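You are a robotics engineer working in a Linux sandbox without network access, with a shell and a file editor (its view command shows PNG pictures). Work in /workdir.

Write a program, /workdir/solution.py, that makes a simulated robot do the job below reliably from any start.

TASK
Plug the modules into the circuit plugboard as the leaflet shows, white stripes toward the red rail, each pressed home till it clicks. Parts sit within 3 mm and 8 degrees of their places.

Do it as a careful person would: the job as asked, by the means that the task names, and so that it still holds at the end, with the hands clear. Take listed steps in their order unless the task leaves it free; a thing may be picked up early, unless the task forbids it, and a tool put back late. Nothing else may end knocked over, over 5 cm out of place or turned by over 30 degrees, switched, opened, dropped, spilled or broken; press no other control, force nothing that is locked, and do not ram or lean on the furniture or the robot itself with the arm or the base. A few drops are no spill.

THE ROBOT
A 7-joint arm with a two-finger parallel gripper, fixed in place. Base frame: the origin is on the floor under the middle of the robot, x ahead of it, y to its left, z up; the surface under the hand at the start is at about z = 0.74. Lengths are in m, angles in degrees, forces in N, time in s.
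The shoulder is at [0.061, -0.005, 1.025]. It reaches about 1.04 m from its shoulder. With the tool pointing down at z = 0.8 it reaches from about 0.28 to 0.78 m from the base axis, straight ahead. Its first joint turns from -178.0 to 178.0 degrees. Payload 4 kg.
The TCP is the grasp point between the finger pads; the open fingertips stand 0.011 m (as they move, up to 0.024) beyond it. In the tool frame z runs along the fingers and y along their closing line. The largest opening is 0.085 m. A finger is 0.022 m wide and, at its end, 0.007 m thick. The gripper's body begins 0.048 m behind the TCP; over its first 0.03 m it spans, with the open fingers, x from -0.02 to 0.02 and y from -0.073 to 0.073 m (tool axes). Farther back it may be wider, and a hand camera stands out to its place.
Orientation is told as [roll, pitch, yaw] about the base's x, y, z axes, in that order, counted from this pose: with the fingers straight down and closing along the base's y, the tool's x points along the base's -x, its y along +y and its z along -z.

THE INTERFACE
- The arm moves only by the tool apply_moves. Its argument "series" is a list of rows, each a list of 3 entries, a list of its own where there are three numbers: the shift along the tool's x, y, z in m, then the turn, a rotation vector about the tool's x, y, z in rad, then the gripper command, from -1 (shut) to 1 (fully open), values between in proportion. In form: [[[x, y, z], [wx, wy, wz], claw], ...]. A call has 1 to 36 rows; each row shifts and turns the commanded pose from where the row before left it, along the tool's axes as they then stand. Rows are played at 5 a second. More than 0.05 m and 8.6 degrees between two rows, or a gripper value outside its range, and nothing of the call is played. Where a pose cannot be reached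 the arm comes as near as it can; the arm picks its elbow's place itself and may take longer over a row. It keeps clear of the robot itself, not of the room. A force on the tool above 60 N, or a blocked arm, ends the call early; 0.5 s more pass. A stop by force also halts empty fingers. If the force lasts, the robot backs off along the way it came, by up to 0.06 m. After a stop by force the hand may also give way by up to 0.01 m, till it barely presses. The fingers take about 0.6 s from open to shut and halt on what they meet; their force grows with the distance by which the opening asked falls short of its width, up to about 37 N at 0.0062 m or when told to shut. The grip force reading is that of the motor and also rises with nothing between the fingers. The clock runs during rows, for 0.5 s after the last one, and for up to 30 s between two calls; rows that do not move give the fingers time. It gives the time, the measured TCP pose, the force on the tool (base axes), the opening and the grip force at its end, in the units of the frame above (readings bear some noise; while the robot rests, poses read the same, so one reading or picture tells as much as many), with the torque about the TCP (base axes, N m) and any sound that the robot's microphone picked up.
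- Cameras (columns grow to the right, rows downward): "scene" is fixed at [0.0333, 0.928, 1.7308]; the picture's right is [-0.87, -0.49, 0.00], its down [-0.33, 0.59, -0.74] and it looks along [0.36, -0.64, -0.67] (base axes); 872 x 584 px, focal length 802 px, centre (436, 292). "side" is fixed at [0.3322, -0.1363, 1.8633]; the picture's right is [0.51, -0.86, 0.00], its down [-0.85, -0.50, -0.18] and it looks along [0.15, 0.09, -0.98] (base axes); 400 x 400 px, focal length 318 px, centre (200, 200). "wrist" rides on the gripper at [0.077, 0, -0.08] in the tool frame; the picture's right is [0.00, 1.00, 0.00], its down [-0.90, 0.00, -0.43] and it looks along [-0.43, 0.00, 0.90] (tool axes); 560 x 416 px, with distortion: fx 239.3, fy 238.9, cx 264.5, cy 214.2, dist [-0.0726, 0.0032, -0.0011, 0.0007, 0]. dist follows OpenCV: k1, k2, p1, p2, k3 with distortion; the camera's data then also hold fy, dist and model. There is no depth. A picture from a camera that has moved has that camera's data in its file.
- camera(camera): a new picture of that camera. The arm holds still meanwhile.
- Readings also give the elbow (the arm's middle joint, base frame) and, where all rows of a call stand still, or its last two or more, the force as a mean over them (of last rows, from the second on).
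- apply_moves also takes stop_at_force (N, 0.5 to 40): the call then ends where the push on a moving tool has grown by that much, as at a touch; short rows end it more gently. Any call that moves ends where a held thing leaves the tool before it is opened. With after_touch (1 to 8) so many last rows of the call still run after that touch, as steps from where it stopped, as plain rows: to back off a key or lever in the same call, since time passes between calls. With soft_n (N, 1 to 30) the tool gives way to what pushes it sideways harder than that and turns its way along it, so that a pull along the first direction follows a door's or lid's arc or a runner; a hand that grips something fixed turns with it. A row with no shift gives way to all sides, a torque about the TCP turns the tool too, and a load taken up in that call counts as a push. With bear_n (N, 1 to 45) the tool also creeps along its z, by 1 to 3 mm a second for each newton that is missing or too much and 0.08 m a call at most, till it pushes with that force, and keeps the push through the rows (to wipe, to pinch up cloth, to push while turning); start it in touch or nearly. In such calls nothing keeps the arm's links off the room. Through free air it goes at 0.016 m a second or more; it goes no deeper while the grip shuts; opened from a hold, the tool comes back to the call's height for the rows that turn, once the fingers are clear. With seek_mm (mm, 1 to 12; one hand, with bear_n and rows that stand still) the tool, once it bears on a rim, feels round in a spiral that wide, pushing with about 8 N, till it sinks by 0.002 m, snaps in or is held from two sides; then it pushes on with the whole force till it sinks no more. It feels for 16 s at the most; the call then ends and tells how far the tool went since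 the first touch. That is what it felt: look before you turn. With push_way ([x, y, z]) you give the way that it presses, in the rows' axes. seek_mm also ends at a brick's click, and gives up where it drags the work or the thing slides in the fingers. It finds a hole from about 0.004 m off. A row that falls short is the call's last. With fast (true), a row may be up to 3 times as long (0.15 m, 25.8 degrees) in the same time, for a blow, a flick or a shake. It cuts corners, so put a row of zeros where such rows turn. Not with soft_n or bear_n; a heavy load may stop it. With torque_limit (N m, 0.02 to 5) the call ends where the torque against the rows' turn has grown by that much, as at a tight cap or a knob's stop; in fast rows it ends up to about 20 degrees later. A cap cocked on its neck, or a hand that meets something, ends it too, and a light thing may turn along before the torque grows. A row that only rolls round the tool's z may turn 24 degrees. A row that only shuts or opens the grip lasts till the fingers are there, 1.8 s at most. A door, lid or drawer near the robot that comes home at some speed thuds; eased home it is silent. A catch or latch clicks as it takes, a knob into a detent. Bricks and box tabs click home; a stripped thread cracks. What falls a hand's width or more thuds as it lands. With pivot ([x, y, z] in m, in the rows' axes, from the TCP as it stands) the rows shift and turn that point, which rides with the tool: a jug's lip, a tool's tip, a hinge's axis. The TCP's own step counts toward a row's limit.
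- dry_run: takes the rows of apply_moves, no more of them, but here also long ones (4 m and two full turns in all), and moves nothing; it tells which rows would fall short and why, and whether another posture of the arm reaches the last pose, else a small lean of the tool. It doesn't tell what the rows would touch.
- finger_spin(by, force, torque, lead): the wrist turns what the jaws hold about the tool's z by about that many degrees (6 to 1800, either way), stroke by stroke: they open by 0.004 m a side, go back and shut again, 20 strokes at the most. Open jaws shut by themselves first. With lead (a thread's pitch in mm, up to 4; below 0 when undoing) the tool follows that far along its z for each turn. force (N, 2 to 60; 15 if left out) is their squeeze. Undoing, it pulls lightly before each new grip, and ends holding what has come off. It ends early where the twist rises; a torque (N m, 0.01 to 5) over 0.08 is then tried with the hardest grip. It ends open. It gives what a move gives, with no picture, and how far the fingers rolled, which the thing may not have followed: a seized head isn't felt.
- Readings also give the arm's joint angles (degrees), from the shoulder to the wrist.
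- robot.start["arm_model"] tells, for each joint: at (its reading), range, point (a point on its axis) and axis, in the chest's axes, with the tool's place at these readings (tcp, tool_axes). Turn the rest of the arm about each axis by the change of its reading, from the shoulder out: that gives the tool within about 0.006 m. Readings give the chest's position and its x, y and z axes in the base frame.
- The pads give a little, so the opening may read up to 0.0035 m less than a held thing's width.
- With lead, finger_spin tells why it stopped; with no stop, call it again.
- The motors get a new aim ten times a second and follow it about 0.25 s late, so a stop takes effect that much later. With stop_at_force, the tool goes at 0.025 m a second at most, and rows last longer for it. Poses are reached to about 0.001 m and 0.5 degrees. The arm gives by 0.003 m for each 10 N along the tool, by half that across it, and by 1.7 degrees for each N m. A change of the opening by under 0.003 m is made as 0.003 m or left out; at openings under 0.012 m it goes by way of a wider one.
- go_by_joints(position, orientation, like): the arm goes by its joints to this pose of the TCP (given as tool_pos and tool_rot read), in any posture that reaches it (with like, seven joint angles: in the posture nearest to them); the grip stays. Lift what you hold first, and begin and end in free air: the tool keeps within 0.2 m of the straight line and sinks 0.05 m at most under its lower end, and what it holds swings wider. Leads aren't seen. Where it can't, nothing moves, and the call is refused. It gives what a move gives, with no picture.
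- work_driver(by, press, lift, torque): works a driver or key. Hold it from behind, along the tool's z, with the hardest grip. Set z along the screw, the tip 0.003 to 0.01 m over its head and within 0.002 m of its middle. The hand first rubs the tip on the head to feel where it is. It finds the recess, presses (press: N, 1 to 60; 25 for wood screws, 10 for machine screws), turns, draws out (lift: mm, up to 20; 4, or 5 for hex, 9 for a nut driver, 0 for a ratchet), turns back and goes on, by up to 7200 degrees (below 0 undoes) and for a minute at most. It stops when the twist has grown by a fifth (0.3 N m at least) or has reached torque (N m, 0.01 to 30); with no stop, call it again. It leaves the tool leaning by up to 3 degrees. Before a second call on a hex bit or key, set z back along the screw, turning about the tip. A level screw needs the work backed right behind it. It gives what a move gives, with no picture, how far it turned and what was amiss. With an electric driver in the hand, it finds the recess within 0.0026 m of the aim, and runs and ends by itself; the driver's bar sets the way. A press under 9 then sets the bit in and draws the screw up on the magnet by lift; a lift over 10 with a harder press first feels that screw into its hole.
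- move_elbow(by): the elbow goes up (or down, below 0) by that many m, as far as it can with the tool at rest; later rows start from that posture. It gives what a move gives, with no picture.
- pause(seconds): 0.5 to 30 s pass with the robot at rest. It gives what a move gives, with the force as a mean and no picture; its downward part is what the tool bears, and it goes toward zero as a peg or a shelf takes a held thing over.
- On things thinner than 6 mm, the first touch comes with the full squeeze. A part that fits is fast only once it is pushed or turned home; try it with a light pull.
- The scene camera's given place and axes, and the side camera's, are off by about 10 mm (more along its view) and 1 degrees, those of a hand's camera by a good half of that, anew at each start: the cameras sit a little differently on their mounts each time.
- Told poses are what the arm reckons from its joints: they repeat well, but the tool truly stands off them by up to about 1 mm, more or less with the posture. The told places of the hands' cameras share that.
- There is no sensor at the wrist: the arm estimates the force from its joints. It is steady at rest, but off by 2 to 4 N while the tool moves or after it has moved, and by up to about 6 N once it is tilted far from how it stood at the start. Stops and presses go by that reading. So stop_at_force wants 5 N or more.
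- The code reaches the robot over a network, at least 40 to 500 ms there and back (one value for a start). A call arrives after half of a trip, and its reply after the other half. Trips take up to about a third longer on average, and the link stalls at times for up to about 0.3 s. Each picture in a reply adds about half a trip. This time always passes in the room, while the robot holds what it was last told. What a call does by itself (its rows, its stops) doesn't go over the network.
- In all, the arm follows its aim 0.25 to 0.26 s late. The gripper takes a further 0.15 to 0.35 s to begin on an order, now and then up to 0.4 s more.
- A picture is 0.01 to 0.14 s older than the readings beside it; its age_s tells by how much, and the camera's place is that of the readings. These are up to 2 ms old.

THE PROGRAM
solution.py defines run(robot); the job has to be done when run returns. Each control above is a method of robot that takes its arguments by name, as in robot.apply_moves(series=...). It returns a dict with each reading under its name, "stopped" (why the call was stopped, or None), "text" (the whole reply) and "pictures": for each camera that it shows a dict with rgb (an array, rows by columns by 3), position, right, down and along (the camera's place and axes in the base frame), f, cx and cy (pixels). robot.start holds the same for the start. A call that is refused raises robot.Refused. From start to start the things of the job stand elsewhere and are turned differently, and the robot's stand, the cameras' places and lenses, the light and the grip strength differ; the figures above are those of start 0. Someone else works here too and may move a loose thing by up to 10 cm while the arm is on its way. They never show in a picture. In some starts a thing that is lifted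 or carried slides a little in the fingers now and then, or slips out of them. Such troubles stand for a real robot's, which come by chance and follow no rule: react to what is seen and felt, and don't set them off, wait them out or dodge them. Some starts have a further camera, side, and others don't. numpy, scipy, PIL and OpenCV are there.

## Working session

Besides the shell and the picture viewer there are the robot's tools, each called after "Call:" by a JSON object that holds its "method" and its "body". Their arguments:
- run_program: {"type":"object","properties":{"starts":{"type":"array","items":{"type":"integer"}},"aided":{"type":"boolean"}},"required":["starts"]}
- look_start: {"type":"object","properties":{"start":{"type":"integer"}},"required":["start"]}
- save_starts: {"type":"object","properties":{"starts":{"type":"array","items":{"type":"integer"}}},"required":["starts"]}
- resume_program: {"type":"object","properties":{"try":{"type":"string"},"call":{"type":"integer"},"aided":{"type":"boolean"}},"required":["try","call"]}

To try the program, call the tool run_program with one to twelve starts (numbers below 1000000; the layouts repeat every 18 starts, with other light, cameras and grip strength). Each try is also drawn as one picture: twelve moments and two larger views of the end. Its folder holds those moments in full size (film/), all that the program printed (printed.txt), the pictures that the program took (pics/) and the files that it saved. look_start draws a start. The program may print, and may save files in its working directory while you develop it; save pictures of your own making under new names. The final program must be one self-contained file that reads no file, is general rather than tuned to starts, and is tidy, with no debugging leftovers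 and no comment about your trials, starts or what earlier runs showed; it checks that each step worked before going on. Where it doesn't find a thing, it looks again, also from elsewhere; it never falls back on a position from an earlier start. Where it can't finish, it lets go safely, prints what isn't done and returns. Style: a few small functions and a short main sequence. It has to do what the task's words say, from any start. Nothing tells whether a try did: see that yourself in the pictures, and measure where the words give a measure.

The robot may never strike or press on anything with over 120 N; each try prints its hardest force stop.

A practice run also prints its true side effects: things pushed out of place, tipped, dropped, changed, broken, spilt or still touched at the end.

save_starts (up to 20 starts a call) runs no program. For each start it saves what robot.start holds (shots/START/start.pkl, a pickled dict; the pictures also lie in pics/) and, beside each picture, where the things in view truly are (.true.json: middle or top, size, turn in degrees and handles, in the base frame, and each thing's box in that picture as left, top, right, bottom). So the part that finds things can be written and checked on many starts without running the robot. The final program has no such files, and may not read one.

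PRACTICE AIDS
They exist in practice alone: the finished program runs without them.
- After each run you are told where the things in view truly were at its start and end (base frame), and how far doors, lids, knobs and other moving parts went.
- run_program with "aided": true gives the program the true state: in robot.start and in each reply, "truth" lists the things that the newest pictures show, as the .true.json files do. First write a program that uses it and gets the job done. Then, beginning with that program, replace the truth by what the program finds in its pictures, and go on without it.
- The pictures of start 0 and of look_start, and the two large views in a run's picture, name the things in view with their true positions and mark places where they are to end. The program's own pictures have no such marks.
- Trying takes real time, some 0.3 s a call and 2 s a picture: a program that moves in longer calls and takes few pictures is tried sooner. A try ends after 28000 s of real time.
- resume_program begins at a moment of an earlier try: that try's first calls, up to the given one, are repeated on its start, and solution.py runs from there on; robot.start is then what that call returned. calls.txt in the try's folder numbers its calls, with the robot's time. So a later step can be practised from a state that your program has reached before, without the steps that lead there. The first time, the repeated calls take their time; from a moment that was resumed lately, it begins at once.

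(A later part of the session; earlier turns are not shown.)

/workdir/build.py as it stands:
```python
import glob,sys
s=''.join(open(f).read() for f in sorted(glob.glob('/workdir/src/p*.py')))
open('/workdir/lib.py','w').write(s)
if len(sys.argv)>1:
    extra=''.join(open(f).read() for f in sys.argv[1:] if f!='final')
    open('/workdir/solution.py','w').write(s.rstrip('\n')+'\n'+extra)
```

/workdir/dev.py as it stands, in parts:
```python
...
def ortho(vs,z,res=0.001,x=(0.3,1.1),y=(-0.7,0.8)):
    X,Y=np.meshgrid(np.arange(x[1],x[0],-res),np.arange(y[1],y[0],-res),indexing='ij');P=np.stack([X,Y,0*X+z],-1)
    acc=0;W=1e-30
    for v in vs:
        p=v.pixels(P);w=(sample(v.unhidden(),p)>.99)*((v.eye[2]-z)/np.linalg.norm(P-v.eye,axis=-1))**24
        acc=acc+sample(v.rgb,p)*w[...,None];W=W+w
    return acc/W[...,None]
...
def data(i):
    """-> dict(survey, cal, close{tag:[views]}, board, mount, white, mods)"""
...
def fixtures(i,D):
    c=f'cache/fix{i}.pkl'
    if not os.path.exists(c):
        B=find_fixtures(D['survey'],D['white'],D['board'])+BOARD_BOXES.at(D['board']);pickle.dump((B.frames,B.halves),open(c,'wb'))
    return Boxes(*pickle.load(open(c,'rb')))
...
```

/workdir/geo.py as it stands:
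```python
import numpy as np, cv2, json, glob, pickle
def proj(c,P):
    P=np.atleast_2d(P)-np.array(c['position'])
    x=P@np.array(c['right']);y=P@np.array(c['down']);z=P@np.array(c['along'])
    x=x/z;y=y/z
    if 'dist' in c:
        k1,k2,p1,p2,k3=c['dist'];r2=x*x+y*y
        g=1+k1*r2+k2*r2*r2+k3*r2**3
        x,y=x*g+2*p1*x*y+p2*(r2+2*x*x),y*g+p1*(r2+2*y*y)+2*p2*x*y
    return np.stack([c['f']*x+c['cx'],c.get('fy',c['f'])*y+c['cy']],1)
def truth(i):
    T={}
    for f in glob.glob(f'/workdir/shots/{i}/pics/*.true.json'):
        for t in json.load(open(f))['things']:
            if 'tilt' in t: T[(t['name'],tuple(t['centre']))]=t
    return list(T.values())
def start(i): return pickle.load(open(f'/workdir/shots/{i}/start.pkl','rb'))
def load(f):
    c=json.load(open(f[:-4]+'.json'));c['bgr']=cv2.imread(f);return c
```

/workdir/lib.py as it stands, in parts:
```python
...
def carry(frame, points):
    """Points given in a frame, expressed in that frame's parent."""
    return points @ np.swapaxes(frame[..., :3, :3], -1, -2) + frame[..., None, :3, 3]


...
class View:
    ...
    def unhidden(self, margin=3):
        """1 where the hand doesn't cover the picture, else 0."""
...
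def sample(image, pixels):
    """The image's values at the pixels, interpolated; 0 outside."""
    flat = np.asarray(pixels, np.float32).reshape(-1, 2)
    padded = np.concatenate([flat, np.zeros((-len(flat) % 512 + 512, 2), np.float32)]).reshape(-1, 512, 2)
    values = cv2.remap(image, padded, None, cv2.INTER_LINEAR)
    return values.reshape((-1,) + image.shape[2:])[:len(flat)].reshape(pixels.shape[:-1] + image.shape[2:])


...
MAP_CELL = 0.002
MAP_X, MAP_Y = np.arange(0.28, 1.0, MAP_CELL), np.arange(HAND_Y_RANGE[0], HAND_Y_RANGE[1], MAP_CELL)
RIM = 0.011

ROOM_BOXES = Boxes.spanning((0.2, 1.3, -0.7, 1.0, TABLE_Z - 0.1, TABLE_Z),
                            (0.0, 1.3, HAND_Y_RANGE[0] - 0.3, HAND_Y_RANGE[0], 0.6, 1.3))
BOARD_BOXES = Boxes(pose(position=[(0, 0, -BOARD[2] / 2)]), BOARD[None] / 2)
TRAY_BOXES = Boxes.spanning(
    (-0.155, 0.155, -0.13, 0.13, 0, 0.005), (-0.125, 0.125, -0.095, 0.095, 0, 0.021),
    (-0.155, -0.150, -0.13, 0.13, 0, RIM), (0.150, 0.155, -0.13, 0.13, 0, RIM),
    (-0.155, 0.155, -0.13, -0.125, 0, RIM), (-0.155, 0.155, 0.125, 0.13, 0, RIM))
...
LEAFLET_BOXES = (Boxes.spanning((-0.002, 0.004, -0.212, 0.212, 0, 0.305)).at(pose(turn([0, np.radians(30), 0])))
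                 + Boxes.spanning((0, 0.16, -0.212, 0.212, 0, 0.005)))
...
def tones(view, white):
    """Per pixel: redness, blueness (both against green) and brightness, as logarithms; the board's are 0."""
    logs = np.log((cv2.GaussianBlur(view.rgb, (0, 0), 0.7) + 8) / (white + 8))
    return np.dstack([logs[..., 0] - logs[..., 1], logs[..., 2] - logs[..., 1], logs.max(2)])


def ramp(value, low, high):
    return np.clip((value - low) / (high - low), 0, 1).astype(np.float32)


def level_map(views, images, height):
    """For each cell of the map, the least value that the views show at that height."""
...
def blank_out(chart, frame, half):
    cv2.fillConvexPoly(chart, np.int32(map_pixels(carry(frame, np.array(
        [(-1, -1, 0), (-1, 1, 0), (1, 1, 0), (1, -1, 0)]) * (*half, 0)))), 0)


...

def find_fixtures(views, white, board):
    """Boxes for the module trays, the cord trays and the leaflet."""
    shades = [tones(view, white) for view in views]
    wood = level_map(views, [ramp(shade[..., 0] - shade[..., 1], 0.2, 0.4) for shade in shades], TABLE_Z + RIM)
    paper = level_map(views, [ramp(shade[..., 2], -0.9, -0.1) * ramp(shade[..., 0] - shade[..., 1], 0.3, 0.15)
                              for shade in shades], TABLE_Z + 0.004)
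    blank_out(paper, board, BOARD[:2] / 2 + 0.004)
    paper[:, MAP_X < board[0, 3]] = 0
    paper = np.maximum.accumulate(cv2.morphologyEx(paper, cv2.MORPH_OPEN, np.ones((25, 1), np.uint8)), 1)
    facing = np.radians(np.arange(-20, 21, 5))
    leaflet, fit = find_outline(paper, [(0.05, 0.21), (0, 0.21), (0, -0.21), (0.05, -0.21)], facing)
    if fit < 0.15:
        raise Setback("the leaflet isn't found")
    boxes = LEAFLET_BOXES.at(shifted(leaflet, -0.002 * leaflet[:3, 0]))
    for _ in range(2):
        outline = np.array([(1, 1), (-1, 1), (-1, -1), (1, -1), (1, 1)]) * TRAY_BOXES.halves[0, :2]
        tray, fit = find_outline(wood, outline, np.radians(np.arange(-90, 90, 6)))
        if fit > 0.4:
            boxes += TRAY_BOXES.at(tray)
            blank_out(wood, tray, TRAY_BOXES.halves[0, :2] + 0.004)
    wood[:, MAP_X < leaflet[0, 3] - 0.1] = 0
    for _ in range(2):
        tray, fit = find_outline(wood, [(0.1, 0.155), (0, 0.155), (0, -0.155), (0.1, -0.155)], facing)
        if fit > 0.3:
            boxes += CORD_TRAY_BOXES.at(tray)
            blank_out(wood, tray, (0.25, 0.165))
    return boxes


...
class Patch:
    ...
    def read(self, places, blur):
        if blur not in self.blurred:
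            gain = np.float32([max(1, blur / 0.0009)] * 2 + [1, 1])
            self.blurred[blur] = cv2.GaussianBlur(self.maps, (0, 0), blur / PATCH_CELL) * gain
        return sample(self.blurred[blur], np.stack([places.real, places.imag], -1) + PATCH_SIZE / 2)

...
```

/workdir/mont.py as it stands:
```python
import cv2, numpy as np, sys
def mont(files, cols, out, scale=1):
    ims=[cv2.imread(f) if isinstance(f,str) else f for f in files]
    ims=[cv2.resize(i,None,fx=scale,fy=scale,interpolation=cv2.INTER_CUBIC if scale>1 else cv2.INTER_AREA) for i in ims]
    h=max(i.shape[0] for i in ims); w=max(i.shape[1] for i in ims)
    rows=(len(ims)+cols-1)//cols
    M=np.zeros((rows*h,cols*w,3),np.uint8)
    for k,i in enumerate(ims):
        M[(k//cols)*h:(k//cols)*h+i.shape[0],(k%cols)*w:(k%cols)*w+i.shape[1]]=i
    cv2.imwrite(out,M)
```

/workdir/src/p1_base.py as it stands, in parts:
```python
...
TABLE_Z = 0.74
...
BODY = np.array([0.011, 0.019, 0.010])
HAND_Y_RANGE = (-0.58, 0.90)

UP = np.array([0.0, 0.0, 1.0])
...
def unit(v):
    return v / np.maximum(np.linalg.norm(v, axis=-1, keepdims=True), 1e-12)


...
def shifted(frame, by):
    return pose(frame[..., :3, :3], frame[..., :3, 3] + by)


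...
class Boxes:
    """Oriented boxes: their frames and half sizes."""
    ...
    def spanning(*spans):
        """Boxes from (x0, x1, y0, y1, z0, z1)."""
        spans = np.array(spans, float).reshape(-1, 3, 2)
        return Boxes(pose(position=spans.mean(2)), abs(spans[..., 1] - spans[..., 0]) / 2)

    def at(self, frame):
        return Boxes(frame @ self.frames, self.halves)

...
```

```bash
cd /workdir && cat src/p5*.py dev.py t15.py collect2.py
```

```text
# ---------------------------------------------------------------- measuring a module

# A body's redness and blueness, their spreads along and across the hue, and its range of brightness.
COLOURS = {
    "link": (0.05, 0.01, 0.15, 0.05, -4.0, -1.2), "fuse": (0.01, 0.0, 0.05, 0.025, -0.08, 1.0),
    "beige resistor": (0.145, -0.235, 0.055, 0.02, -0.35, 0.3), "blue resistor": (-0.29, 0.45, 0.15, 0.1, -1.2, 0.3),
    "diode": (0.3, 0.42, 0.14, 0.08, -1.3, 0.3), "red lamp": (0.85, -0.08, 0.2, 0.08, -1.0, 0.3),
    "yellow lamp": (0.17, -0.82, 0.2, 0.05, -0.7, 0.4), "green lamp": (-0.5, -0.41, 0.18, 0.09, -1.3, 0.3),
    "orange lamp": (0.56, -0.56, 0.13, 0.05, -0.6, 0.4),
}
STRIPE_COLOUR = (0.02, -0.02, 0.12, 0.08, -0.4, 1.0)
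STRIPE_SPAN, ROUNDING = (0.0108, 0.0162), 0.0002
TOP_PARTS = {"link": (0.012, 0.0013), "fuse": (0.011, 0.0028), "resistor": (0.008, 0.0031), "diode": (0.0055, 0.002)}
PATCH_CELL, PATCH_SIZE = 0.0005, 192
ALIKE_TURNS = pose(turn(np.outer(np.arange(4) * np.pi / 2, (0, 1, 0)))[:, None] @ turn([0 * UP, np.pi * UP])).reshape(8, 4, 4)


def striped(kind):
    return kind == "diode" or kind.endswith("lamp")


def same_turns(kind):
    """The turns that leave a module as it was."""
    return ALIKE_TURNS[:1 if striped(kind) else 2]


def likeness(shade, colour):
    """From 0 to 1: how well each pixel's tones match a colour."""
    red, blue, along, across, darkest, lightest = colour
    x, y = unit(np.float32([red, blue]) if np.hypot(red, blue) > 0.1 else np.float32([1, -1]))
    red, blue, light = shade[..., 0] - red, shade[..., 1] - blue, shade[..., 2]
    off = (((red * x + blue * y) / along) ** 2 + ((blue * x - red * y) / across) ** 2
           + ((light - np.clip(light, darkest, lightest)) / 0.12) ** 2)
    return 1 / (1 + (off / 4) ** 2)


@dataclass
class Sketch:
    """What a module shows, as samples of lines (point, step, sideways offset) and of faces (point, area vector)."""
    lines: np.ndarray
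    faces: np.ndarray
    white: np.ndarray


def line_samples(a, b, radius=0.0):
    """Samples of an edge, or of both outlines of a rod."""
    count = max(1, round(np.linalg.norm(np.subtract(b, a)) / (0.003 if radius else 0.0055)))
    step = np.subtract(b, a) / count
    return [[*(a + step * (k + 0.5)), *step, offset] for k in range(count) for offset in {-radius, radius}]


def detail_lines(kind):
    """The pins, the part on top and the borders of the stripe."""
    rods = [((0, y, -0.011), (0, y, -0.022), 0.0018) for y in (-PIN_PITCH / 2, PIN_PITCH / 2)]
    if kind.endswith("lamp"):
        rods.append(((0, 0, 0.011), (0, 0, 0.017), 0.0045))
    else:
        half, radius = TOP_PARTS[kind.split()[-1]]
        rods.append(((0, -half, 0.0115), (0, half, 0.0115), radius))
    if kind.endswith("resistor"):
        rods += [((-0.002, y, 0.014), (0.002, y, 0.014), 0.0009) for y in (-0.0039, 0, 0.0039)]
        rods += [((0, side * 0.009, 0.0115), (0, side * 0.014, 0.0115), 0.0007) for side in (-1, 1)]
    if striped(kind):
        for y in STRIPE_SPAN:
            bends = [(-BODY[0], y, -0.002), (-BODY[0], y, BODY[2]), (BODY[0], y, BODY[2]), (BODY[0], y, -0.002)]
            rods += [(a, b, 0.0) for a, b in zip(bends, bends[1:])]
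    return [row for rod in rods for row in line_samples(*rod)]


@functools.cache
def sketch(kind=None):
    """The sketch of a kind of module, or of the bare body."""
    corners = grid(*[(-1, 1)] * 3) * (BODY - ROUNDING)
    lines = [row for a, b in itertools.combinations(corners, 2) if (a != b).sum() == 1 for row in line_samples(a, b)]
    counts, faces = np.array([3, 7, 3] if kind else [2, 4, 2]), []
    for axis, side in itertools.product(range(3), (-1, 1)):
        ticks = [[side] if k == axis else (np.arange(n) + 0.5) * 2 / n - 1 for k, n in enumerate(counts)]
        area = np.prod(np.delete(2 * BODY / counts, axis))
        faces += [[*point, *(np.eye(3)[axis] * side * area)] for point in grid(*ticks) * BODY]
    faces = np.array(faces)
    white = bool(kind and striped(kind)) & (faces[:, 1] > 0.01) & (faces[:, 2] > -0.002) & (faces[:, 4] == 0)
    faces[white, 1] = (faces[white, 1] + 2 * np.mean(STRIPE_SPAN)) / 3
    return Sketch(np.float32(lines + (detail_lines(kind) if kind else [])), np.float32(faces), white)


class Patch:
    """The part of a view around a point, redrawn as if the camera had aimed at it, with what a fit reads."""

    def __init__(self, view, target, kind, white, obstacles):
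        self.eye, self.distance = view.eye, np.linalg.norm(target - view.eye)
        along = unit(target - view.eye)
        right = unit(np.cross(view.frame[:3, 1], along))
        self.axes = np.column_stack([right, np.cross(along, right), along])
        ticks = (np.arange(PATCH_SIZE) - PATCH_SIZE / 2) * PATCH_CELL
        plane = target + ticks[None, :, None] * self.axes[:, 0] + ticks[:, None, None] * self.axes[:, 1]
        shade = sample(tones(view, white), view.pixels(plane))
        fronts = plane[::4, ::4] + (view.eye - plane[::4, ::4]) * 0.012 / self.distance
        free = np.float32(~obstacles.pierced(view.eye, fronts.reshape(-1, 3))).reshape(fronts.shape[:2])
        self.seen = (sample(view.unhidden(), view.pixels(plane)) > 0.99) * cv2.resize(free, shade.shape[:2])
        dx, dy = [cv2.Sobel(shade * np.float32([2, 2, 1]), -1, *order, scale=1 / 8) for order in ((1, 0), (0, 1))]
        energy = cv2.GaussianBlur((dx * dx + dy * dy).sum(2), (0, 0), 3) + 0.012 ** 2
        grain = np.dstack([(dy * dy - dx * dx).sum(2), -2 * (dx * dy).sum(2)]) / energy[..., None]
        body, stripe = likeness(shade, COLOURS[kind]), likeness(shade, STRIPE_COLOUR)
        self.maps = np.dstack([grain / 2, body - 0.35, stripe - body]) * self.seen[..., None]
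        self.maps, self.blurred = np.float32(self.maps), {}

    def project(self, frames, points):
        local = (points @ np.float32(np.swapaxes(frames[:, :3, :3], 1, 2) @ self.axes)
                 + np.float32((frames[:, None, :3, 3] - self.eye) @ self.axes))
        return (local[..., 0] + 1j * local[..., 1]) * (np.float32(self.distance / PATCH_CELL) / local[..., 2])

    def read(self, places, blur):
        if blur not in self.blurred:
            gain = np.float32([max(1, blur / 0.0009)] * 2 + [1, 1])
            self.blurred[blur] = cv2.GaussianBlur(self.maps, (0, 0), blur / PATCH_CELL) * gain
        return sample(self.blurred[blur], np.stack([places.real, places.imag], -1) + PATCH_SIZE / 2)

    def score(self, frames, drawing, blur):
        """How well the picture shows the sketch at each pose: about the mm of line that are confirmed."""
        lines, faces = drawing.lines, drawing.faces
        eyes = np.float32(np.einsum("nij,ni->nj", frames[:, :3, :3], self.eye - frames[:, :3, 3]))[:, None]
        way = 1 / (eyes - lines[:, :3] + 1e-12)
        middle, reach = -lines[:, :3] * way, np.float32(BODY - ROUNDING - 1e-4) * abs(way)
        enter, leave = middle - reach, middle + reach
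        enter = np.maximum(np.maximum(enter[..., 0], enter[..., 1]), enter[..., 2])
        leave = np.minimum(np.minimum(leave[..., 0], leave[..., 1]), leave[..., 2])
        places = self.project(frames, lines[:, :3])
        steps = self.project(frames, lines[:, :3] + lines[:, 3:6]) - places
        length = abs(steps) + 1e-6
        heading = steps / length
        values = self.read(places + 1j * heading * lines[:, 6] / PATCH_CELL, blur)
        heading *= heading
        along = values[..., 0] * heading.real + values[..., 1] * heading.imag - 0.15 * (lines[:, 6] != 0)
        total = (along * length * ((enter > leave) | (leave < 0))).sum(1) * PATCH_CELL * 1000
        areas = np.maximum(eyes[:, 0] @ faces[:, 3:].T - (faces[:, :3] * faces[:, 3:]).sum(1), 0) / self.distance
        values = self.read(self.project(frames, faces[:, :3]), blur)
        return total + (np.where(drawing.white, values[..., 3], values[..., 2]) * areas).sum(1) * 1.2e5


@functools.cache
def all_attitudes():
    """Rotations that cover the ways a bare body can lie, its alike turns taken as one."""
    count = np.arange(110) + 0.5
    slope, bearing = np.arccos(count / len(count)), count * np.pi * (3 - 5 ** 0.5)
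    angles = [(b, s, spin) for b, s in zip(bearing, slope) for spin in np.radians(range(0, 90, 15))]
    return Rotation.from_euler("ZXZ", angles).as_matrix() @ turn([np.pi / 2, 0, 0])


def distinct(frames, scores, count, turns):
    """The best poses that differ from each other by more than one of the turns, and their scores."""
    order, kept = np.argsort(-scores), []
    while len(order) and len(kept) < count:
        kept.append(order[0])
        distance, angle = apart(frames[order, None], frames[order[0]] @ turns)
        order = order[((distance > 0.003) | (angle > 14)).all(1)]
    return frames[kept], scores[kept]


def fit_module(patches, kind, target, wide=False):
    """Poses of a module near the target that the patches bear out, the best first, and their scores."""
    def scorer(drawing, blur):
        def score(frames):
            sunk = np.maximum(TABLE_Z - 0.001 - frames[:, 2, 3] + abs(frames[:, 2, :3]) @ BODY, 0)
            return sum(patch.score(frames, drawing, blur) - 1e4 * sunk for patch in patches)
        return score

    ticks = (-0.012, -0.006, 0, 0.006, 0.012) if wide else (-0.005, 0, 0.005)
    offsets = grid(ticks, ticks, (-0.008, 0, 0.008))[1::2]
    frames = pose(all_attitudes()[:, None], target + offsets).reshape(-1, 4, 4)
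    frames = frames[np.argsort(-scorer(sketch(), 0.002)(frames))[:160]]
    frames, _ = distinct(*climb(scorer(sketch(), 0.0014), frames, 0.003, 0.15, 7, 12), 24, ALIKE_TURNS)
    frames, _ = distinct(*climb(scorer(sketch(), 0.0008), frames, 0.0015, 0.08, 8, 16), 5, ALIKE_TURNS)
    frames = (frames[:, None] @ ALIKE_TURNS).reshape(-1, 4, 4)
    frames, _ = distinct(*climb(scorer(sketch(kind), 0.0006), frames, 0.001, 0.07, 7, 12), 5, same_turns(kind))
    return distinct(*climb(scorer(sketch(kind), 0.0004), frames, 0.0006, 0.04, 14, 32), 5, same_turns(kind))


# ---------------------------------------------------------------- spotting modules

def spot_modules(views, white, board):
    """For each kind, the places where the views show a blob of its colour, with their strengths, the best first."""
    cells = np.stack(np.broadcast_arrays(MAP_X[::2], MAP_Y[::2, None], np.reshape([0.012, 0.022, 0.031], (3, 1, 1))), -1)
    beyond = (abs((cells - board[:3, 3]) @ board[:3, :2]) - BOARD[:2] / 2).max(-1)
    aboard = beyond < 0
    cells[..., 2] += np.where(aboard, BOARD_TOP, TABLE_Z)
    total, weights = np.zeros(aboard.shape + (len(COLOURS),), np.float32), np.full(aboard.shape, 0.05, np.float32)
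    for view in views:
        weight = ramp(unit(view.eye - cells)[..., 2], 0.65, 0.9)
        near = weight > 0
        pixels = view.pixels(cells[near])
        behind = view.eye + (cells[near] - view.eye) * 1.3
        weight[near] *= (sample(view.unhidden(), pixels) > 0.99) & (
            aboard[near] | ~BOARD_BOXES.at(board).grown(0.001).pierced(view.eye, behind))
        shade = sample(tones(view, white), pixels)
        total[near] += np.stack([likeness(shade, colour) for colour in COLOURS.values()], -1) * weight[near, None]
        weights += weight
    spots = {}
    for kind, charts in zip(COLOURS, np.moveaxis(total / weights[..., None], -1, 0).copy()):
        charts[(beyond < 0.009) & ((beyond > -0.004) | (kind == "fuse"))] = 0
        blobs = np.array([cv2.GaussianBlur(cv2.medianBlur(chart, 5), (0, 0), 1.2) - cv2.GaussianBlur(chart, (0, 0), 5)
                          for chart in charts])
        peaks = (blobs == ndimage.maximum_filter(blobs, (5, 11, 11))) & (blobs > 0.1)
        spots[kind] = sorted(zip(blobs[peaks], cells[peaks]), key=lambda spot: -spot[0])
    return spots
from lib import *
from geo import load,truth
import glob,time,pickle,os
from mont import mont
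np.set_printoptions(suppress=True,precision=4,linewidth=200)
def old_views(run,skip=1):
    vs=[]
    for f in sorted(glob.glob(f'runs/{run}/pics/*wrist.png'))[skip:]:
        c=load(f);c['rgb']=c['bgr'][...,::-1]
        v=View(c,None,0.085,np.eye(4));v.tool=v.told@np.linalg.inv(CAMERA_IN_TOOL);vs.append(v)
    b=guess_board(vs)
    b,m,n=adjust_board(vs,b,np.eye(4))
    return vs,b,m
def save(name,rgb): cv2.imwrite('v/'+name,np.uint8(np.clip(rgb[...,::-1],0,255)))
def ortho(vs,z,res=0.001,x=(0.3,1.1),y=(-0.7,0.8)):
    X,Y=np.meshgrid(np.arange(x[1],x[0],-res),np.arange(y[1],y[0],-res),indexing='ij');P=np.stack([X,Y,0*X+z],-1)
    acc=0;W=1e-30
    for v in vs:
        p=v.pixels(P);w=(sample(v.unhidden(),p)>.99)*((v.eye[2]-z)/np.linalg.norm(P-v.eye,axis=-1))**24
        acc=acc+sample(v.rgb,p)*w[...,None];W=W+w
    return acc/W[...,None]
def rundir(i): return [d for d in glob.glob(f'runs/0*_start{i}') if d[5:8] in('008','009','010')][0]
def data(i):
    """-> dict(survey, cal, close{tag:[views]}, board, mount, white, mods)"""
    raw=pickle.load(open(rundir(i)+'/views.pkl','rb'))
    c=f'cache/cal{i}.pkl';os.makedirs('cache',exist_ok=True)
    if not os.path.exists(c):
        vs=[View(p,T,o,np.eye(4)) for tag,p,T,o,tr in raw if tag in('survey','cal')]
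        b=guess_board(vs[:12]);b,m,n=adjust_board(vs,b,np.eye(4))
        pickle.dump((b,m),open(c,'wb'))
    b,m=pickle.load(open(c,'rb'))
    D=dict(survey=[],cal=[],close={},board=b,mount=m,mods={})
    for tag,p,T,o,tr in raw:
        v=View(p,T,o,m);v.truth=tr
        if isinstance(tag,str): D[tag].append(v)
        else: D['close'].setdefault(tag,[]).append(v)
        if tag=='survey':
            for t in tr:
                if t['name'].endswith('module'): D['mods'][t['name'],tuple(t['centre'])]=t
    D['white']=board_white(D['survey'],b)
    return D
def crop(v,c,r=0.036,size=200):
    p=v.pixels(np.array(c,float));d=np.linalg.norm(np.array(c)-v.eye);h=r/d*v.focal[0]*1.1;s=size/2/h
    M=np.array([[s,0,size/2-s*p[0]],[0,s,size/2-s*p[1]]])
    return np.uint8(cv2.warpAffine(v.rgb,M,(size,size),flags=cv2.INTER_CUBIC).clip(0,255))[...,::-1].copy(),M
def kind_of(t): return t['name'].replace(' module','')
def body_centre(t):
    """rough body centre for upright ones"""
    c=np.array(t['centre'],float)
    if t['tilt']<8: c[2]+=-t['size'][2]/2+0.024
    return c
def top_of(k): return 0.010 if k.endswith('lamp') else 0.003 if k=='link' else 0.004
def as_truth(F,k):
    c=F[:3,3]+F[:3,2]*(top_of(k)-0.014)/2
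    return c,np.degrees(np.arctan2(F[1,0],F[0,0])),np.degrees(np.arccos(np.clip(F[2,2],-1,1)))
def draw(v,F,k,c=None,size=200):
    im,M=crop(v,F[:3,3] if c is None else c,size=size);S=sketch(k)
    e=np.linalg.inv(F)@[*v.eye,1];vis=~Boxes(np.eye(4)[None],BODY[None]-4e-4).pierced(e[:3],S.lines[:,:3].astype(float))
    for l in S.lines[vis]:
        p=v.pixels(carry(F,np.array([l[:3]-l[3:6]*.3,l[:3]+l[3:6]*.3])))@M[:,:2].T+M[:,2]
        cv2.line(im,tuple(np.int32(p[0]*16)),tuple(np.int32(p[1]*16)),(0,255,0) if l[6]==0 else (255,255,0),1,cv2.LINE_AA,4)
    for f in S.faces[S.white]:
        if (e[:3]-f[:3])@f[3:]>0: cv2.circle(im,tuple(np.int32(v.pixels(carry(F,f[None,:3]))[0]@M[:,:2].T+M[:,2])),2,(255,0,255),-1)
    return im
def fixtures(i,D):
    c=f'cache/fix{i}.pkl'
    if not os.path.exists(c):
        B=find_fixtures(D['survey'],D['white'],D['board'])+BOARD_BOXES.at(D['board']);pickle.dump((B.frames,B.halves),open(c,'wb'))
    return Boxes(*pickle.load(open(c,'rb')))
def spots_of(i,D):
    c=f'cache/spots{i}.pkl'
    if not os.path.exists(c): pickle.dump(spot_modules(D['survey'],D['white'],D['board']),open(c,'wb'))
    return pickle.load(open(c,'rb'))
from dev import *
from multiprocessing import Pool
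cv2.setNumThreads(1)
def best_views(views,c,n):
    q=[unit(v.eye-c)[2]**2/np.linalg.norm(v.eye-c)*sample(v.unhidden(),v.pixels(c+grid(*[(-.015,.015)]*2,[0]))).mean()**2 for v in views]
    return [views[j] for j in np.argsort(q)[::-1][:n] if q[j]>0]
def job(i):
    D=data(i);ob=fixtures(i,D);sp=spots_of(i,D);out=[];t0=time.time()
    for k in COLOURS:
        T=[t for t in D['mods'].values() if kind_of(t)==k]
        c=[(a,b) for a,b in sp[k] if abs(b[1]-D['board'][1,3])<.56 and b[0]<D['board'][0,3]+.25]
        for a,b in c[:len(T)+4]:
            vs=best_views(D['survey']+D['cal'],b,3)
            F,S=fit_module([Patch(v,b,k,D['white'],ob) for v in vs],k,b,True)
            cc,yaw,tilt=as_truth(F[0],k);t=min(T,key=lambda t:np.linalg.norm(cc-t['centre']))
            out.append((i,k,a,S[0],np.linalg.norm(cc-t['centre']),tilt-t['tilt'],tuple(t['centre']),len(vs),F[0]))
    return out,time.time()-t0,D['mods']
with Pool(2) as p: R=p.map(job,range(18),1)
pickle.dump(R,open('cache/sv.pkl','wb'))
for out,t,M in R:
    s=f'{out[0][0]} {t:.0f}s'
    for k in COLOURS:
        tr=[max([o[3] for o in out if o[1]==k and o[6]==c and o[4]<.012],default=0) for (n,c),m in M.items() if kind_of(m)==k]
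        fa=max([o[3] for o in out if o[1]==k and o[4]>.025],default=0)
        s+=f' {k[:3]} {min(tr):.0f}/{fa:.0f}'+'*'*int(fa>=min(tr))
    bad=sum(1 for (n,c) in M if not any(o[6]==c and o[4]<.003 and abs(o[5])<12 for o in out))
    print(s,'imprecise',bad)

def run(robot):
    import pickle
    arm=Arm(robot);raw=[];obs=ROOM_BOXES+Boxes.spanning((0.1,1.2,-1,1,0.6,0.81),(0.8,1.2,-1,1,0.6,1.02));mount=np.eye(4);TR={}
    def look(Ts,tag):
        for T in Ts:
            try: arm.travel(T,obs);break
            except Setback as e: print(e,tag)
        else: return
        arm.rest()
        r=arm.call('camera',camera='wrist');p=r['pictures']['wrist']
        for t in r['truth']: TR[t['name'],tuple(np.round(t['centre'],2))]=t
        raw.append((tag,p,arm.tool,arm.opening,r['truth']));return View(p,arm.tool,arm.opening,mount)
    vs=[]
    for t in robot.start['truth']: TR[t['name'],tuple(np.round(t['centre'],2))]=t
    for y in (-0.38,-0.19,0,0.19,0.38,0.56): vs.append(look([pitched_pose([0.52 if y<0.5 else 0.40,y,0.96],180,0)],'survey'))
    for y in (0.58,0.38,0.19,0,-0.19,-0.38): vs.append(look([pitched_pose([0.66 if y<0.5 else 0.58,y,0.93],180,25)],'survey'))
    vs=[v for v in vs if v]
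    b=guess_board(vs,0.77)
    x,y=min(b[0,3],0.62),b[1,3]
    cs=[look([T],'cal') for T in (pitched_pose([x,y-0.06,0.91],90,30),pitched_pose([x-0.05,y+0.08,0.92],100,-12),pitched_pose([x,y+0.06,0.91],270,30))]
    b,mount,n=adjust_board(vs+[c for c in cs if c],b,mount,(0.012,0.006,0.003,0.002))
    white=board_white(vs,b)
    obs=ROOM_BOXES+BOARD_BOXES.at(b)+find_fixtures(vs,white,b)
    mods=[t for t in TR.values() if t['name'].endswith('module')]
    for t in sorted(mods,key=lambda t:t['centre'][1]):
        if t['tilt']==0 and abs(t['yaw']+90)<2 and t['name'][0] not in 'fly': continue
        c=np.array(t['centre']);seen=[]
        for k in range(3):
            v=look(next_viewpoints(arm,c,obs,seen),(t['name'],tuple(t['centre'])))
            if v: seen.append(v)
    pickle.dump(raw,open('views.pkl','wb'))
```

View /workdir/start0/pics/000_scene.png

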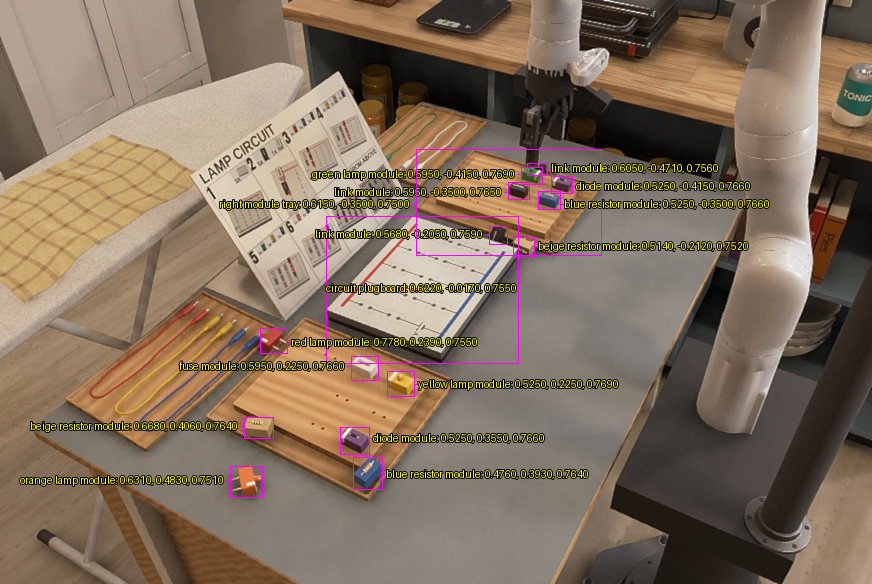

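```bash
cd /workdir && ls runs shots | head -100 | tr '\n' ' '; cat geo.py mont.py; python3 -c "
import json
for t in json.load(open('shots/0/pics/000_scene.true.json')) if False else []: pass
"; ls shots/0 shots/0/pics
```

```text
runs: 003_start0 004_start4 005_start0 006_start0 007_start1 007_start11 007_start12 007_start14 007_start17 007_start2 007_start5 007_start7 008_start0 008_start11 009_start1 009_start10 009_start12 009_start13 009_start2 009_start3 009_start4 009_start5 009_start6 009_start7 009_start8 009_start9 010_start14 010_start15 010_start16 010_start17 011_start7  shots: 0 1 10 11 12 13 14 15 16 17 18 19 2 20 21 3 4 5 6 7 8 9 import numpy as np, cv2, json, glob, pickle
def proj(c,P):
    P=np.atleast_2d(P)-np.array(c['position'])
    x=P@np.array(c['right']);y=P@np.array(c['down']);z=P@np.array(c['along'])
    x=x/z;y=y/z
    if 'dist' in c:
        k1,k2,p1,p2,k3=c['dist'];r2=x*x+y*y
        g=1+k1*r2+k2*r2*r2+k3*r2**3
        x,y=x*g+2*p1*x*y+p2*(r2+2*x*x),y*g+p1*(r2+2*y*y)+2*p2*x*y
    return np.stack([c['f']*x+c['cx'],c.get('fy',c['f'])*y+c['cy']],1)
def truth(i):
    T={}
    for f in glob.glob(f'/workdir/shots/{i}/pics/*.true.json'):
        for t in json.load(open(f))['things']:
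            if 'tilt' in t: T[(t['name'],tuple(t['centre']))]=t
    return list(T.values())
def start(i): return pickle.load(open(f'/workdir/shots/{i}/start.pkl','rb'))
def load(f):
    c=json.load(open(f[:-4]+'.json'));c['bgr']=cv2.imread(f);return c
import cv2, numpy as np, sys
def mont(files, cols, out, scale=1):
    ims=[cv2.imread(f) if isinstance(f,str) else f for f in files]
    ims=[cv2.resize(i,None,fx=scale,fy=scale,interpolation=cv2.INTER_CUBIC if scale>1 else cv2.INTER_AREA) for i in ims]
    h=max(i.shape[0] for i in ims); w=max(i.shape[1] for i in ims)
    rows=(len(ims)+cols-1)//cols
    M=np.zeros((rows*h,cols*w,3),np.uint8)
    for k,i in enumerate(ims):
        M[(k//cols)*h:(k//cols)*h+i.shape[0],(k%cols)*w:(k%cols)*w+i.shape[1]]=i
    cv2.imwrite(out,M)
shots/0:
pics
start.pkl

shots/0/pics:
000_scene.json
000_scene.png
000_scene.true.json
000_side.json
000_side.png
000_side.true.json
000_wrist.json
000_wrist.png
000_wrist.true.json
```

```bash
cd /workdir && cat > t17.py <<'E'
from dev import *
ims=[]
for i in (0,3,7,12,14,16):
    D=data(i);im=np.uint8(ortho(D['survey'],0.74,0.002,(0.2,1.05),(-0.8,0.95)).clip(0,255))[...,::-1].copy()
    B=fixtures(i,D)
    for F,h in zip(B.frames,B.halves):
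        P=carry(F,np.array([(-1,-1,1),(-1,1,1),(1,1,1),(1,-1,1)])*h)
        cv2.polylines(im,[np.int32(np.c_[(0.95-P[:,1])/.002,(1.05-P[:,0])/.002])],True,(0,255,0))
    cv2.putText(im,str(i),(5,20),0,.7,(0,0,255),2);ims.append(im)
mont(ims,2,'v/a.png')
E
python3 t17.py
```

```text
(no output)
```

View /workdir/v/a.png

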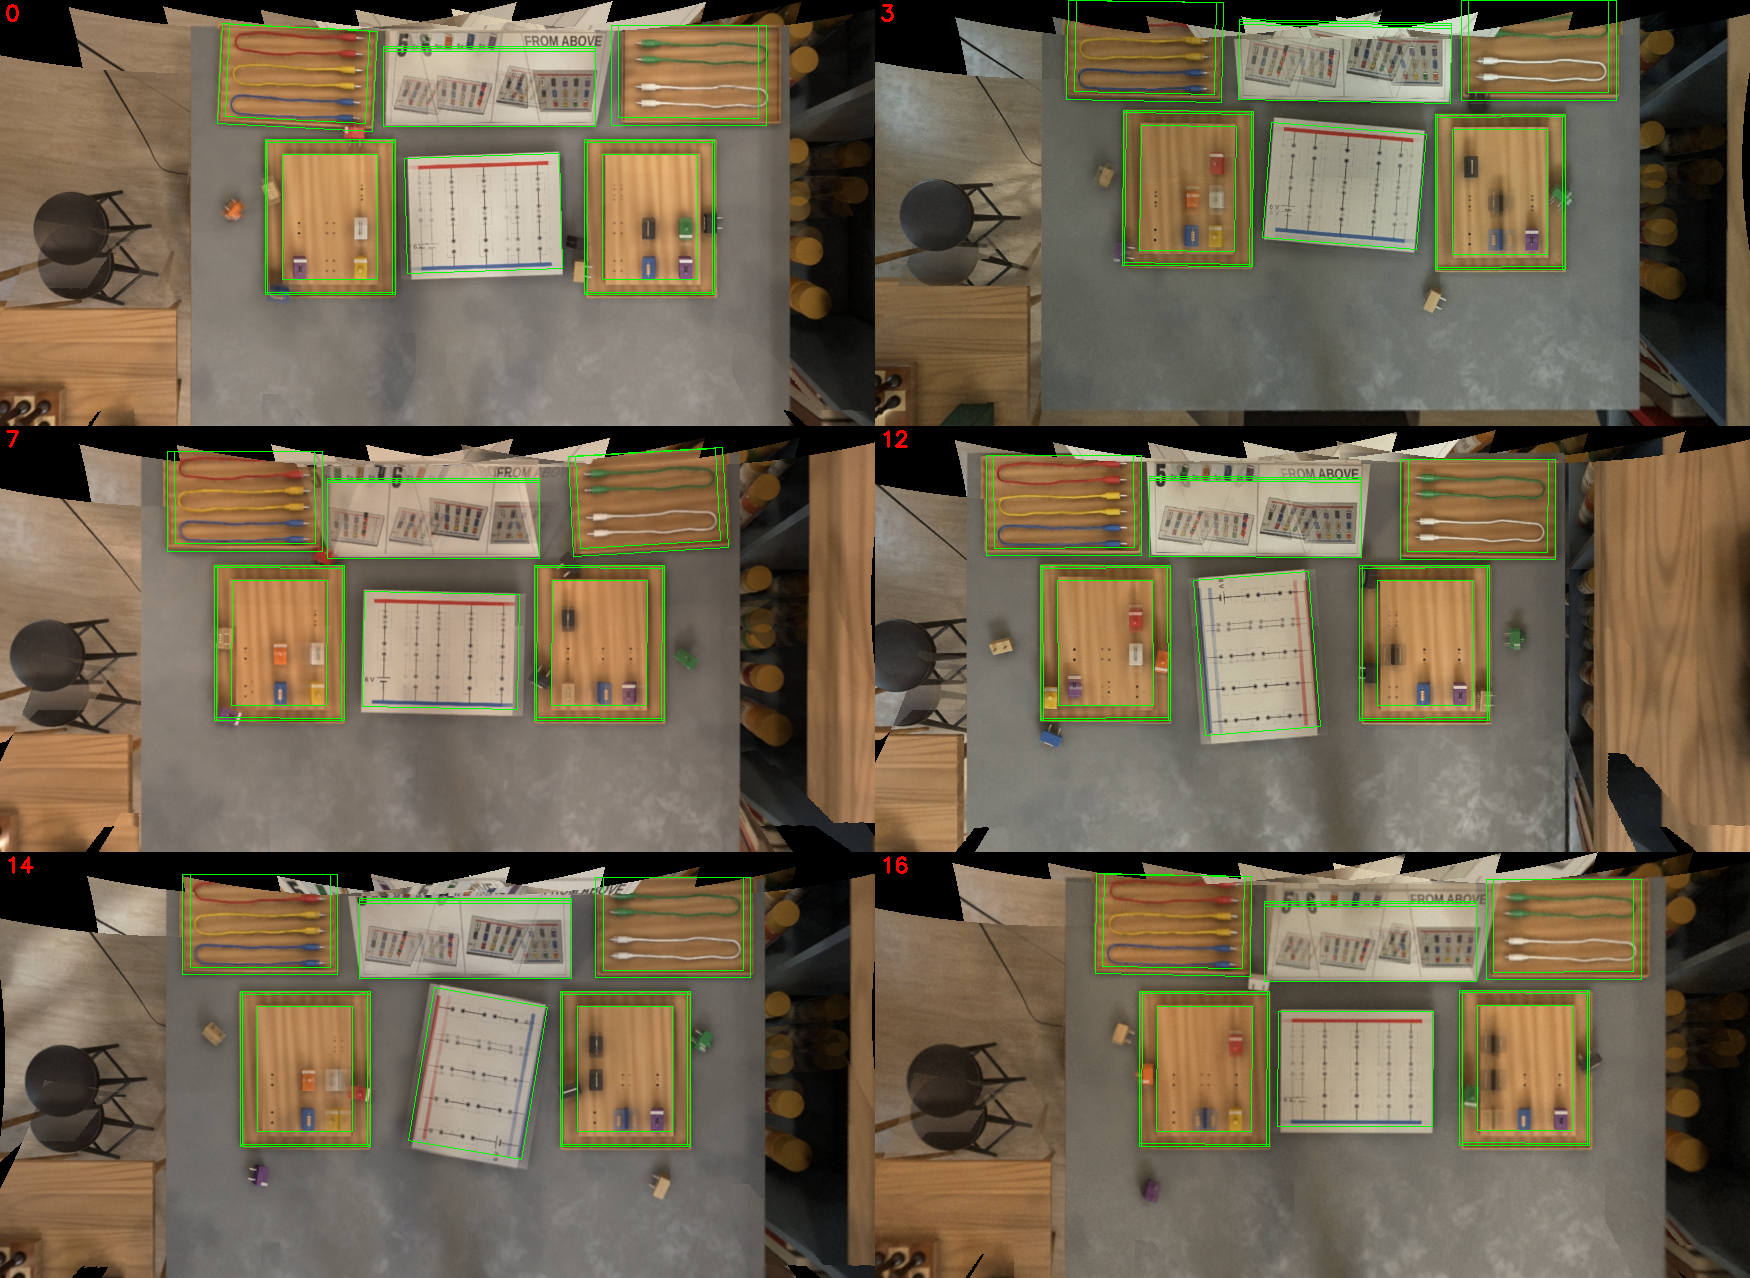

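```bash
cd /workdir && python3 - <<'E'
s=open('src/p1_base.py').read()
s=s.replace("HAND_Y_RANGE = (-0.58, 0.90)\n","")
open('src/p1_base.py','w').write(s)
f=[x for x in __import__('glob').glob('src/p4*')][0]
s=open(f).read()
s=s.replace("MAP_X, MAP_Y = np.arange(0.28, 1.0, MAP_CELL), np.arange(HAND_Y_RANGE[0], HAND_Y_RANGE[1], MAP_CELL)","MAP_X, MAP_Y = np.arange(0.26, 1.0, MAP_CELL), np.arange(-0.8, 0.95, MAP_CELL)")
s=s.replace("""ROOM_BOXES = Boxes.spanning((0.2, 1.3, -0.7, 1.0, TABLE_Z - 0.1, TABLE_Z),
                            (0.0, 1.3, HAND_Y_RANGE[0] - 0.3, HAND_Y_RANGE[0], 0.6, 1.3))
""","""TABLE_BOXES = Boxes.spanning((0.15, 1.3, -1.0, 1.0, TABLE_Z - 0.1, TABLE_Z))
""")
s=s.replace('''def find_fixtures(views, white, board):
    """Boxes for the module trays, the cord trays and the leaflet."""
    shades = [tones(view, white) for view in views]
    wood = level_map(views, [ramp(shade[..., 0] - shade[..., 1], 0.2, 0.4) for shade in shades], TABLE_Z + RIM)
''','''def find_table_edges(views, white, board):
    """The y of the table's right and left edge: where the look of the clear strip before the board changes most."""
    strip = np.stack(np.broadcast_arrays(np.arange(0.3, 0.46, 0.01)[:, None], MAP_Y, TABLE_Z), -1)
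    steps = []
    for view in views:
        pixels = view.pixels(strip)
        shade = sample(tones(view, white) * np.float32([3, 3, 1]), pixels)
        seen = (sample(view.unhidden(), pixels) > 0.99) & (unit(view.eye - strip)[..., 2] > 0.55)
        step = np.linalg.norm(np.roll(shade, 3, 1) - np.roll(shade, -3, 1), axis=-1)
        steps.append(np.ma.masked_where(~(np.roll(seen, 3, 1) & np.roll(seen, -3, 1)), np.minimum(step, 0.6)))
    profile = np.ma.median(np.ma.concatenate(steps), 0).filled(0)
    edges = []
    for side in (-1, 1):
        outward = side * (MAP_Y - board[1, 3])
        merit = np.where(outward > 0.45, profile - 2 * np.maximum(outward - 0.55, 0), -1)
        edges.append(MAP_Y[merit.argmax()])
    return edges


def find_fixtures(views, white, board, edges):
    """The module trays' frames, and boxes for them, the cord trays, the leaflet and what lies beyond the edges."""
    shades = [tones(view, white) for view in views]
    wood = level_map(views, [ramp(shade[..., 0] - shade[..., 1], 0.2, 0.4) for shade in shades], TABLE_Z + RIM)
    wood[(MAP_Y < edges[0]) | (MAP_Y > edges[1])] = 0
''')
s=s.replace('''    boxes = LEAFLET_BOXES.at(shifted(leaflet, -0.002 * leaflet[:3, 0]))
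''','''    trays, boxes = [], TABLE_BOXES + LEAFLET_BOXES.at(shifted(leaflet, -0.002 * leaflet[:3, 0]))
    boxes += Boxes.spanning((0, 1.3, edges[0] - 0.3, edges[0], 0.6, 1.5), (0, 1.3, edges[1], edges[1] + 0.3, 0.6, 1.5))
''')
s=s.replace('''            boxes += TRAY_BOXES.at(tray)
''','''            trays.append(tray)
            boxes += TRAY_BOXES.at(tray)
''')
s=s.replace('''            blank_out(wood, tray, (0.25, 0.165))
    return boxes''','''            blank_out(wood, tray, (0.25, 0.165))
    return trays, boxes''')
open(f,'w').write(s)
s=open('dev.py').read()
a=s.index('def fixtures');b=s.index('def spots_of')
s=s[:a]+'''def fixtures(i,D):
    c=f'cache/fixb{i}.pkl'
    if not os.path.exists(c):
        e=find_table_edges(D['survey'],D['white'],D['board'])
        tr,B=find_fixtures(D['survey'],D['white'],D['board'],e);B+=BOARD_BOXES.at(D['board']);pickle.dump((B.frames,B.halves,tr,e),open(c,'wb'))
    f,h,D['trays'],D['edges']=pickle.load(open(c,'rb'))
    return Boxes(f,h)
'''+s[b:]
open('dev.py','w').write(s)
E
python3 build.py; cat > t17.py <<'E'
from dev import *
from multiprocessing import Pool
cv2.setNumThreads(1)
def job(i):
    D=data(i);B=fixtures(i,D)
    im=np.uint8(ortho(D['survey'],0.74,0.003,(0.4,1.05),(-0.7,0.85)).clip(0,255))[...,::-1].copy()
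    for F,h in zip(B.frames,B.halves):
        P=carry(F,np.array([(-1,-1,1),(-1,1,1),(1,1,1),(1,-1,1)])*h)
        cv2.polylines(im,[np.int32(np.c_[(0.85-P[:,1])/.003,(1.05-P[:,0])/.003])],True,(0,255,0))
    cv2.putText(im,str(i),(5,20),0,.7,(0,0,255),2)
    print(i,np.round(D['edges'],3),round(D['edges'][1]-D['edges'][0],3),np.round(np.array(D['edges'])-D['board'][1,3],3),[np.round(t[:2,3],3) for t in D['trays']],len(B.frames))
    return im
with Pool(2) as p: ims=p.map(job,range(18),1)
mont(ims,3,'v/a.png')
E
python3 t17.py
```

```text
0 [-0.624  0.566] 1.19 [-0.607  0.583] [array([ 0.616, -0.349]), array([0.616, 0.289])] 22
2 [-0.574  0.616] 1.19 [-0.597  0.593] [array([0.669, 0.351]), array([ 0.664, -0.301])] 22
4 [-0.574  0.618] 1.192 [-0.599  0.593] [array([ 0.666, -0.299]), array([0.666, 0.339])] 22
6 [-0.572  0.616] 1.188 [-0.583  0.605] [array([0.616, 0.339]), array([ 0.616, -0.299])] 22
8 [-0.574  0.616] 1.19 [-0.597  0.593] [array([0.624, 0.339]), array([ 0.616, -0.3  ])] 22
10 [-0.522  0.666] 1.188 [-0.599  0.589] [array([0.624, 0.393]), array([ 0.616, -0.249])] 22
12 [-0.424  0.766] 1.19 [-0.61  0.58] [array([0.616, 0.489]), array([ 0.616, -0.149])] 22
14 [-0.574  0.616] 1.19 [-0.568  0.622] [array([0.616, 0.339]), array([ 0.616, -0.301])] 22
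16 [-0.626  0.574] 1.2 [-0.615  0.585] [array([0.616, 0.291]), array([ 0.618, -0.35 ])] 22
1 [-0.626  0.566] 1.192 [-0.585  0.607] [array([ 0.616, -0.351]), array([0.616, 0.289])] 22
3 [-0.574  0.616] 1.19 [-0.586  0.604] [array([0.673, 0.324]), array([ 0.666, -0.301])] 22
5 [-0.574  0.618] 1.192 [-0.594  0.598] [array([0.616, 0.339]), array([ 0.616, -0.299])] 22
7 [-0.524  0.668] 1.192 [-0.592  0.6  ] [array([0.616, 0.391]), array([ 0.616, -0.249])] 22
9 [-0.624  0.568] 1.192 [-0.589  0.603] [array([ 0.616, -0.349]), array([0.622, 0.287])] 22
11 [-0.524  0.668] 1.192 [-0.629  0.563] [array([0.616, 0.389]), array([ 0.616, -0.251])] 22
13 [-0.526  0.666] 1.192 [-0.578  0.614] [array([ 0.666, -0.251]), array([0.666, 0.389])] 22
15 [-0.526  0.666] 1.192 [-0.589  0.603] [array([0.616, 0.389]), array([ 0.616, -0.251])] 22
17 [-0.524  0.668] 1.192 [-0.592  0.6  ] [array([ 0.666, -0.251]), array([0.666, 0.391])] 22
```

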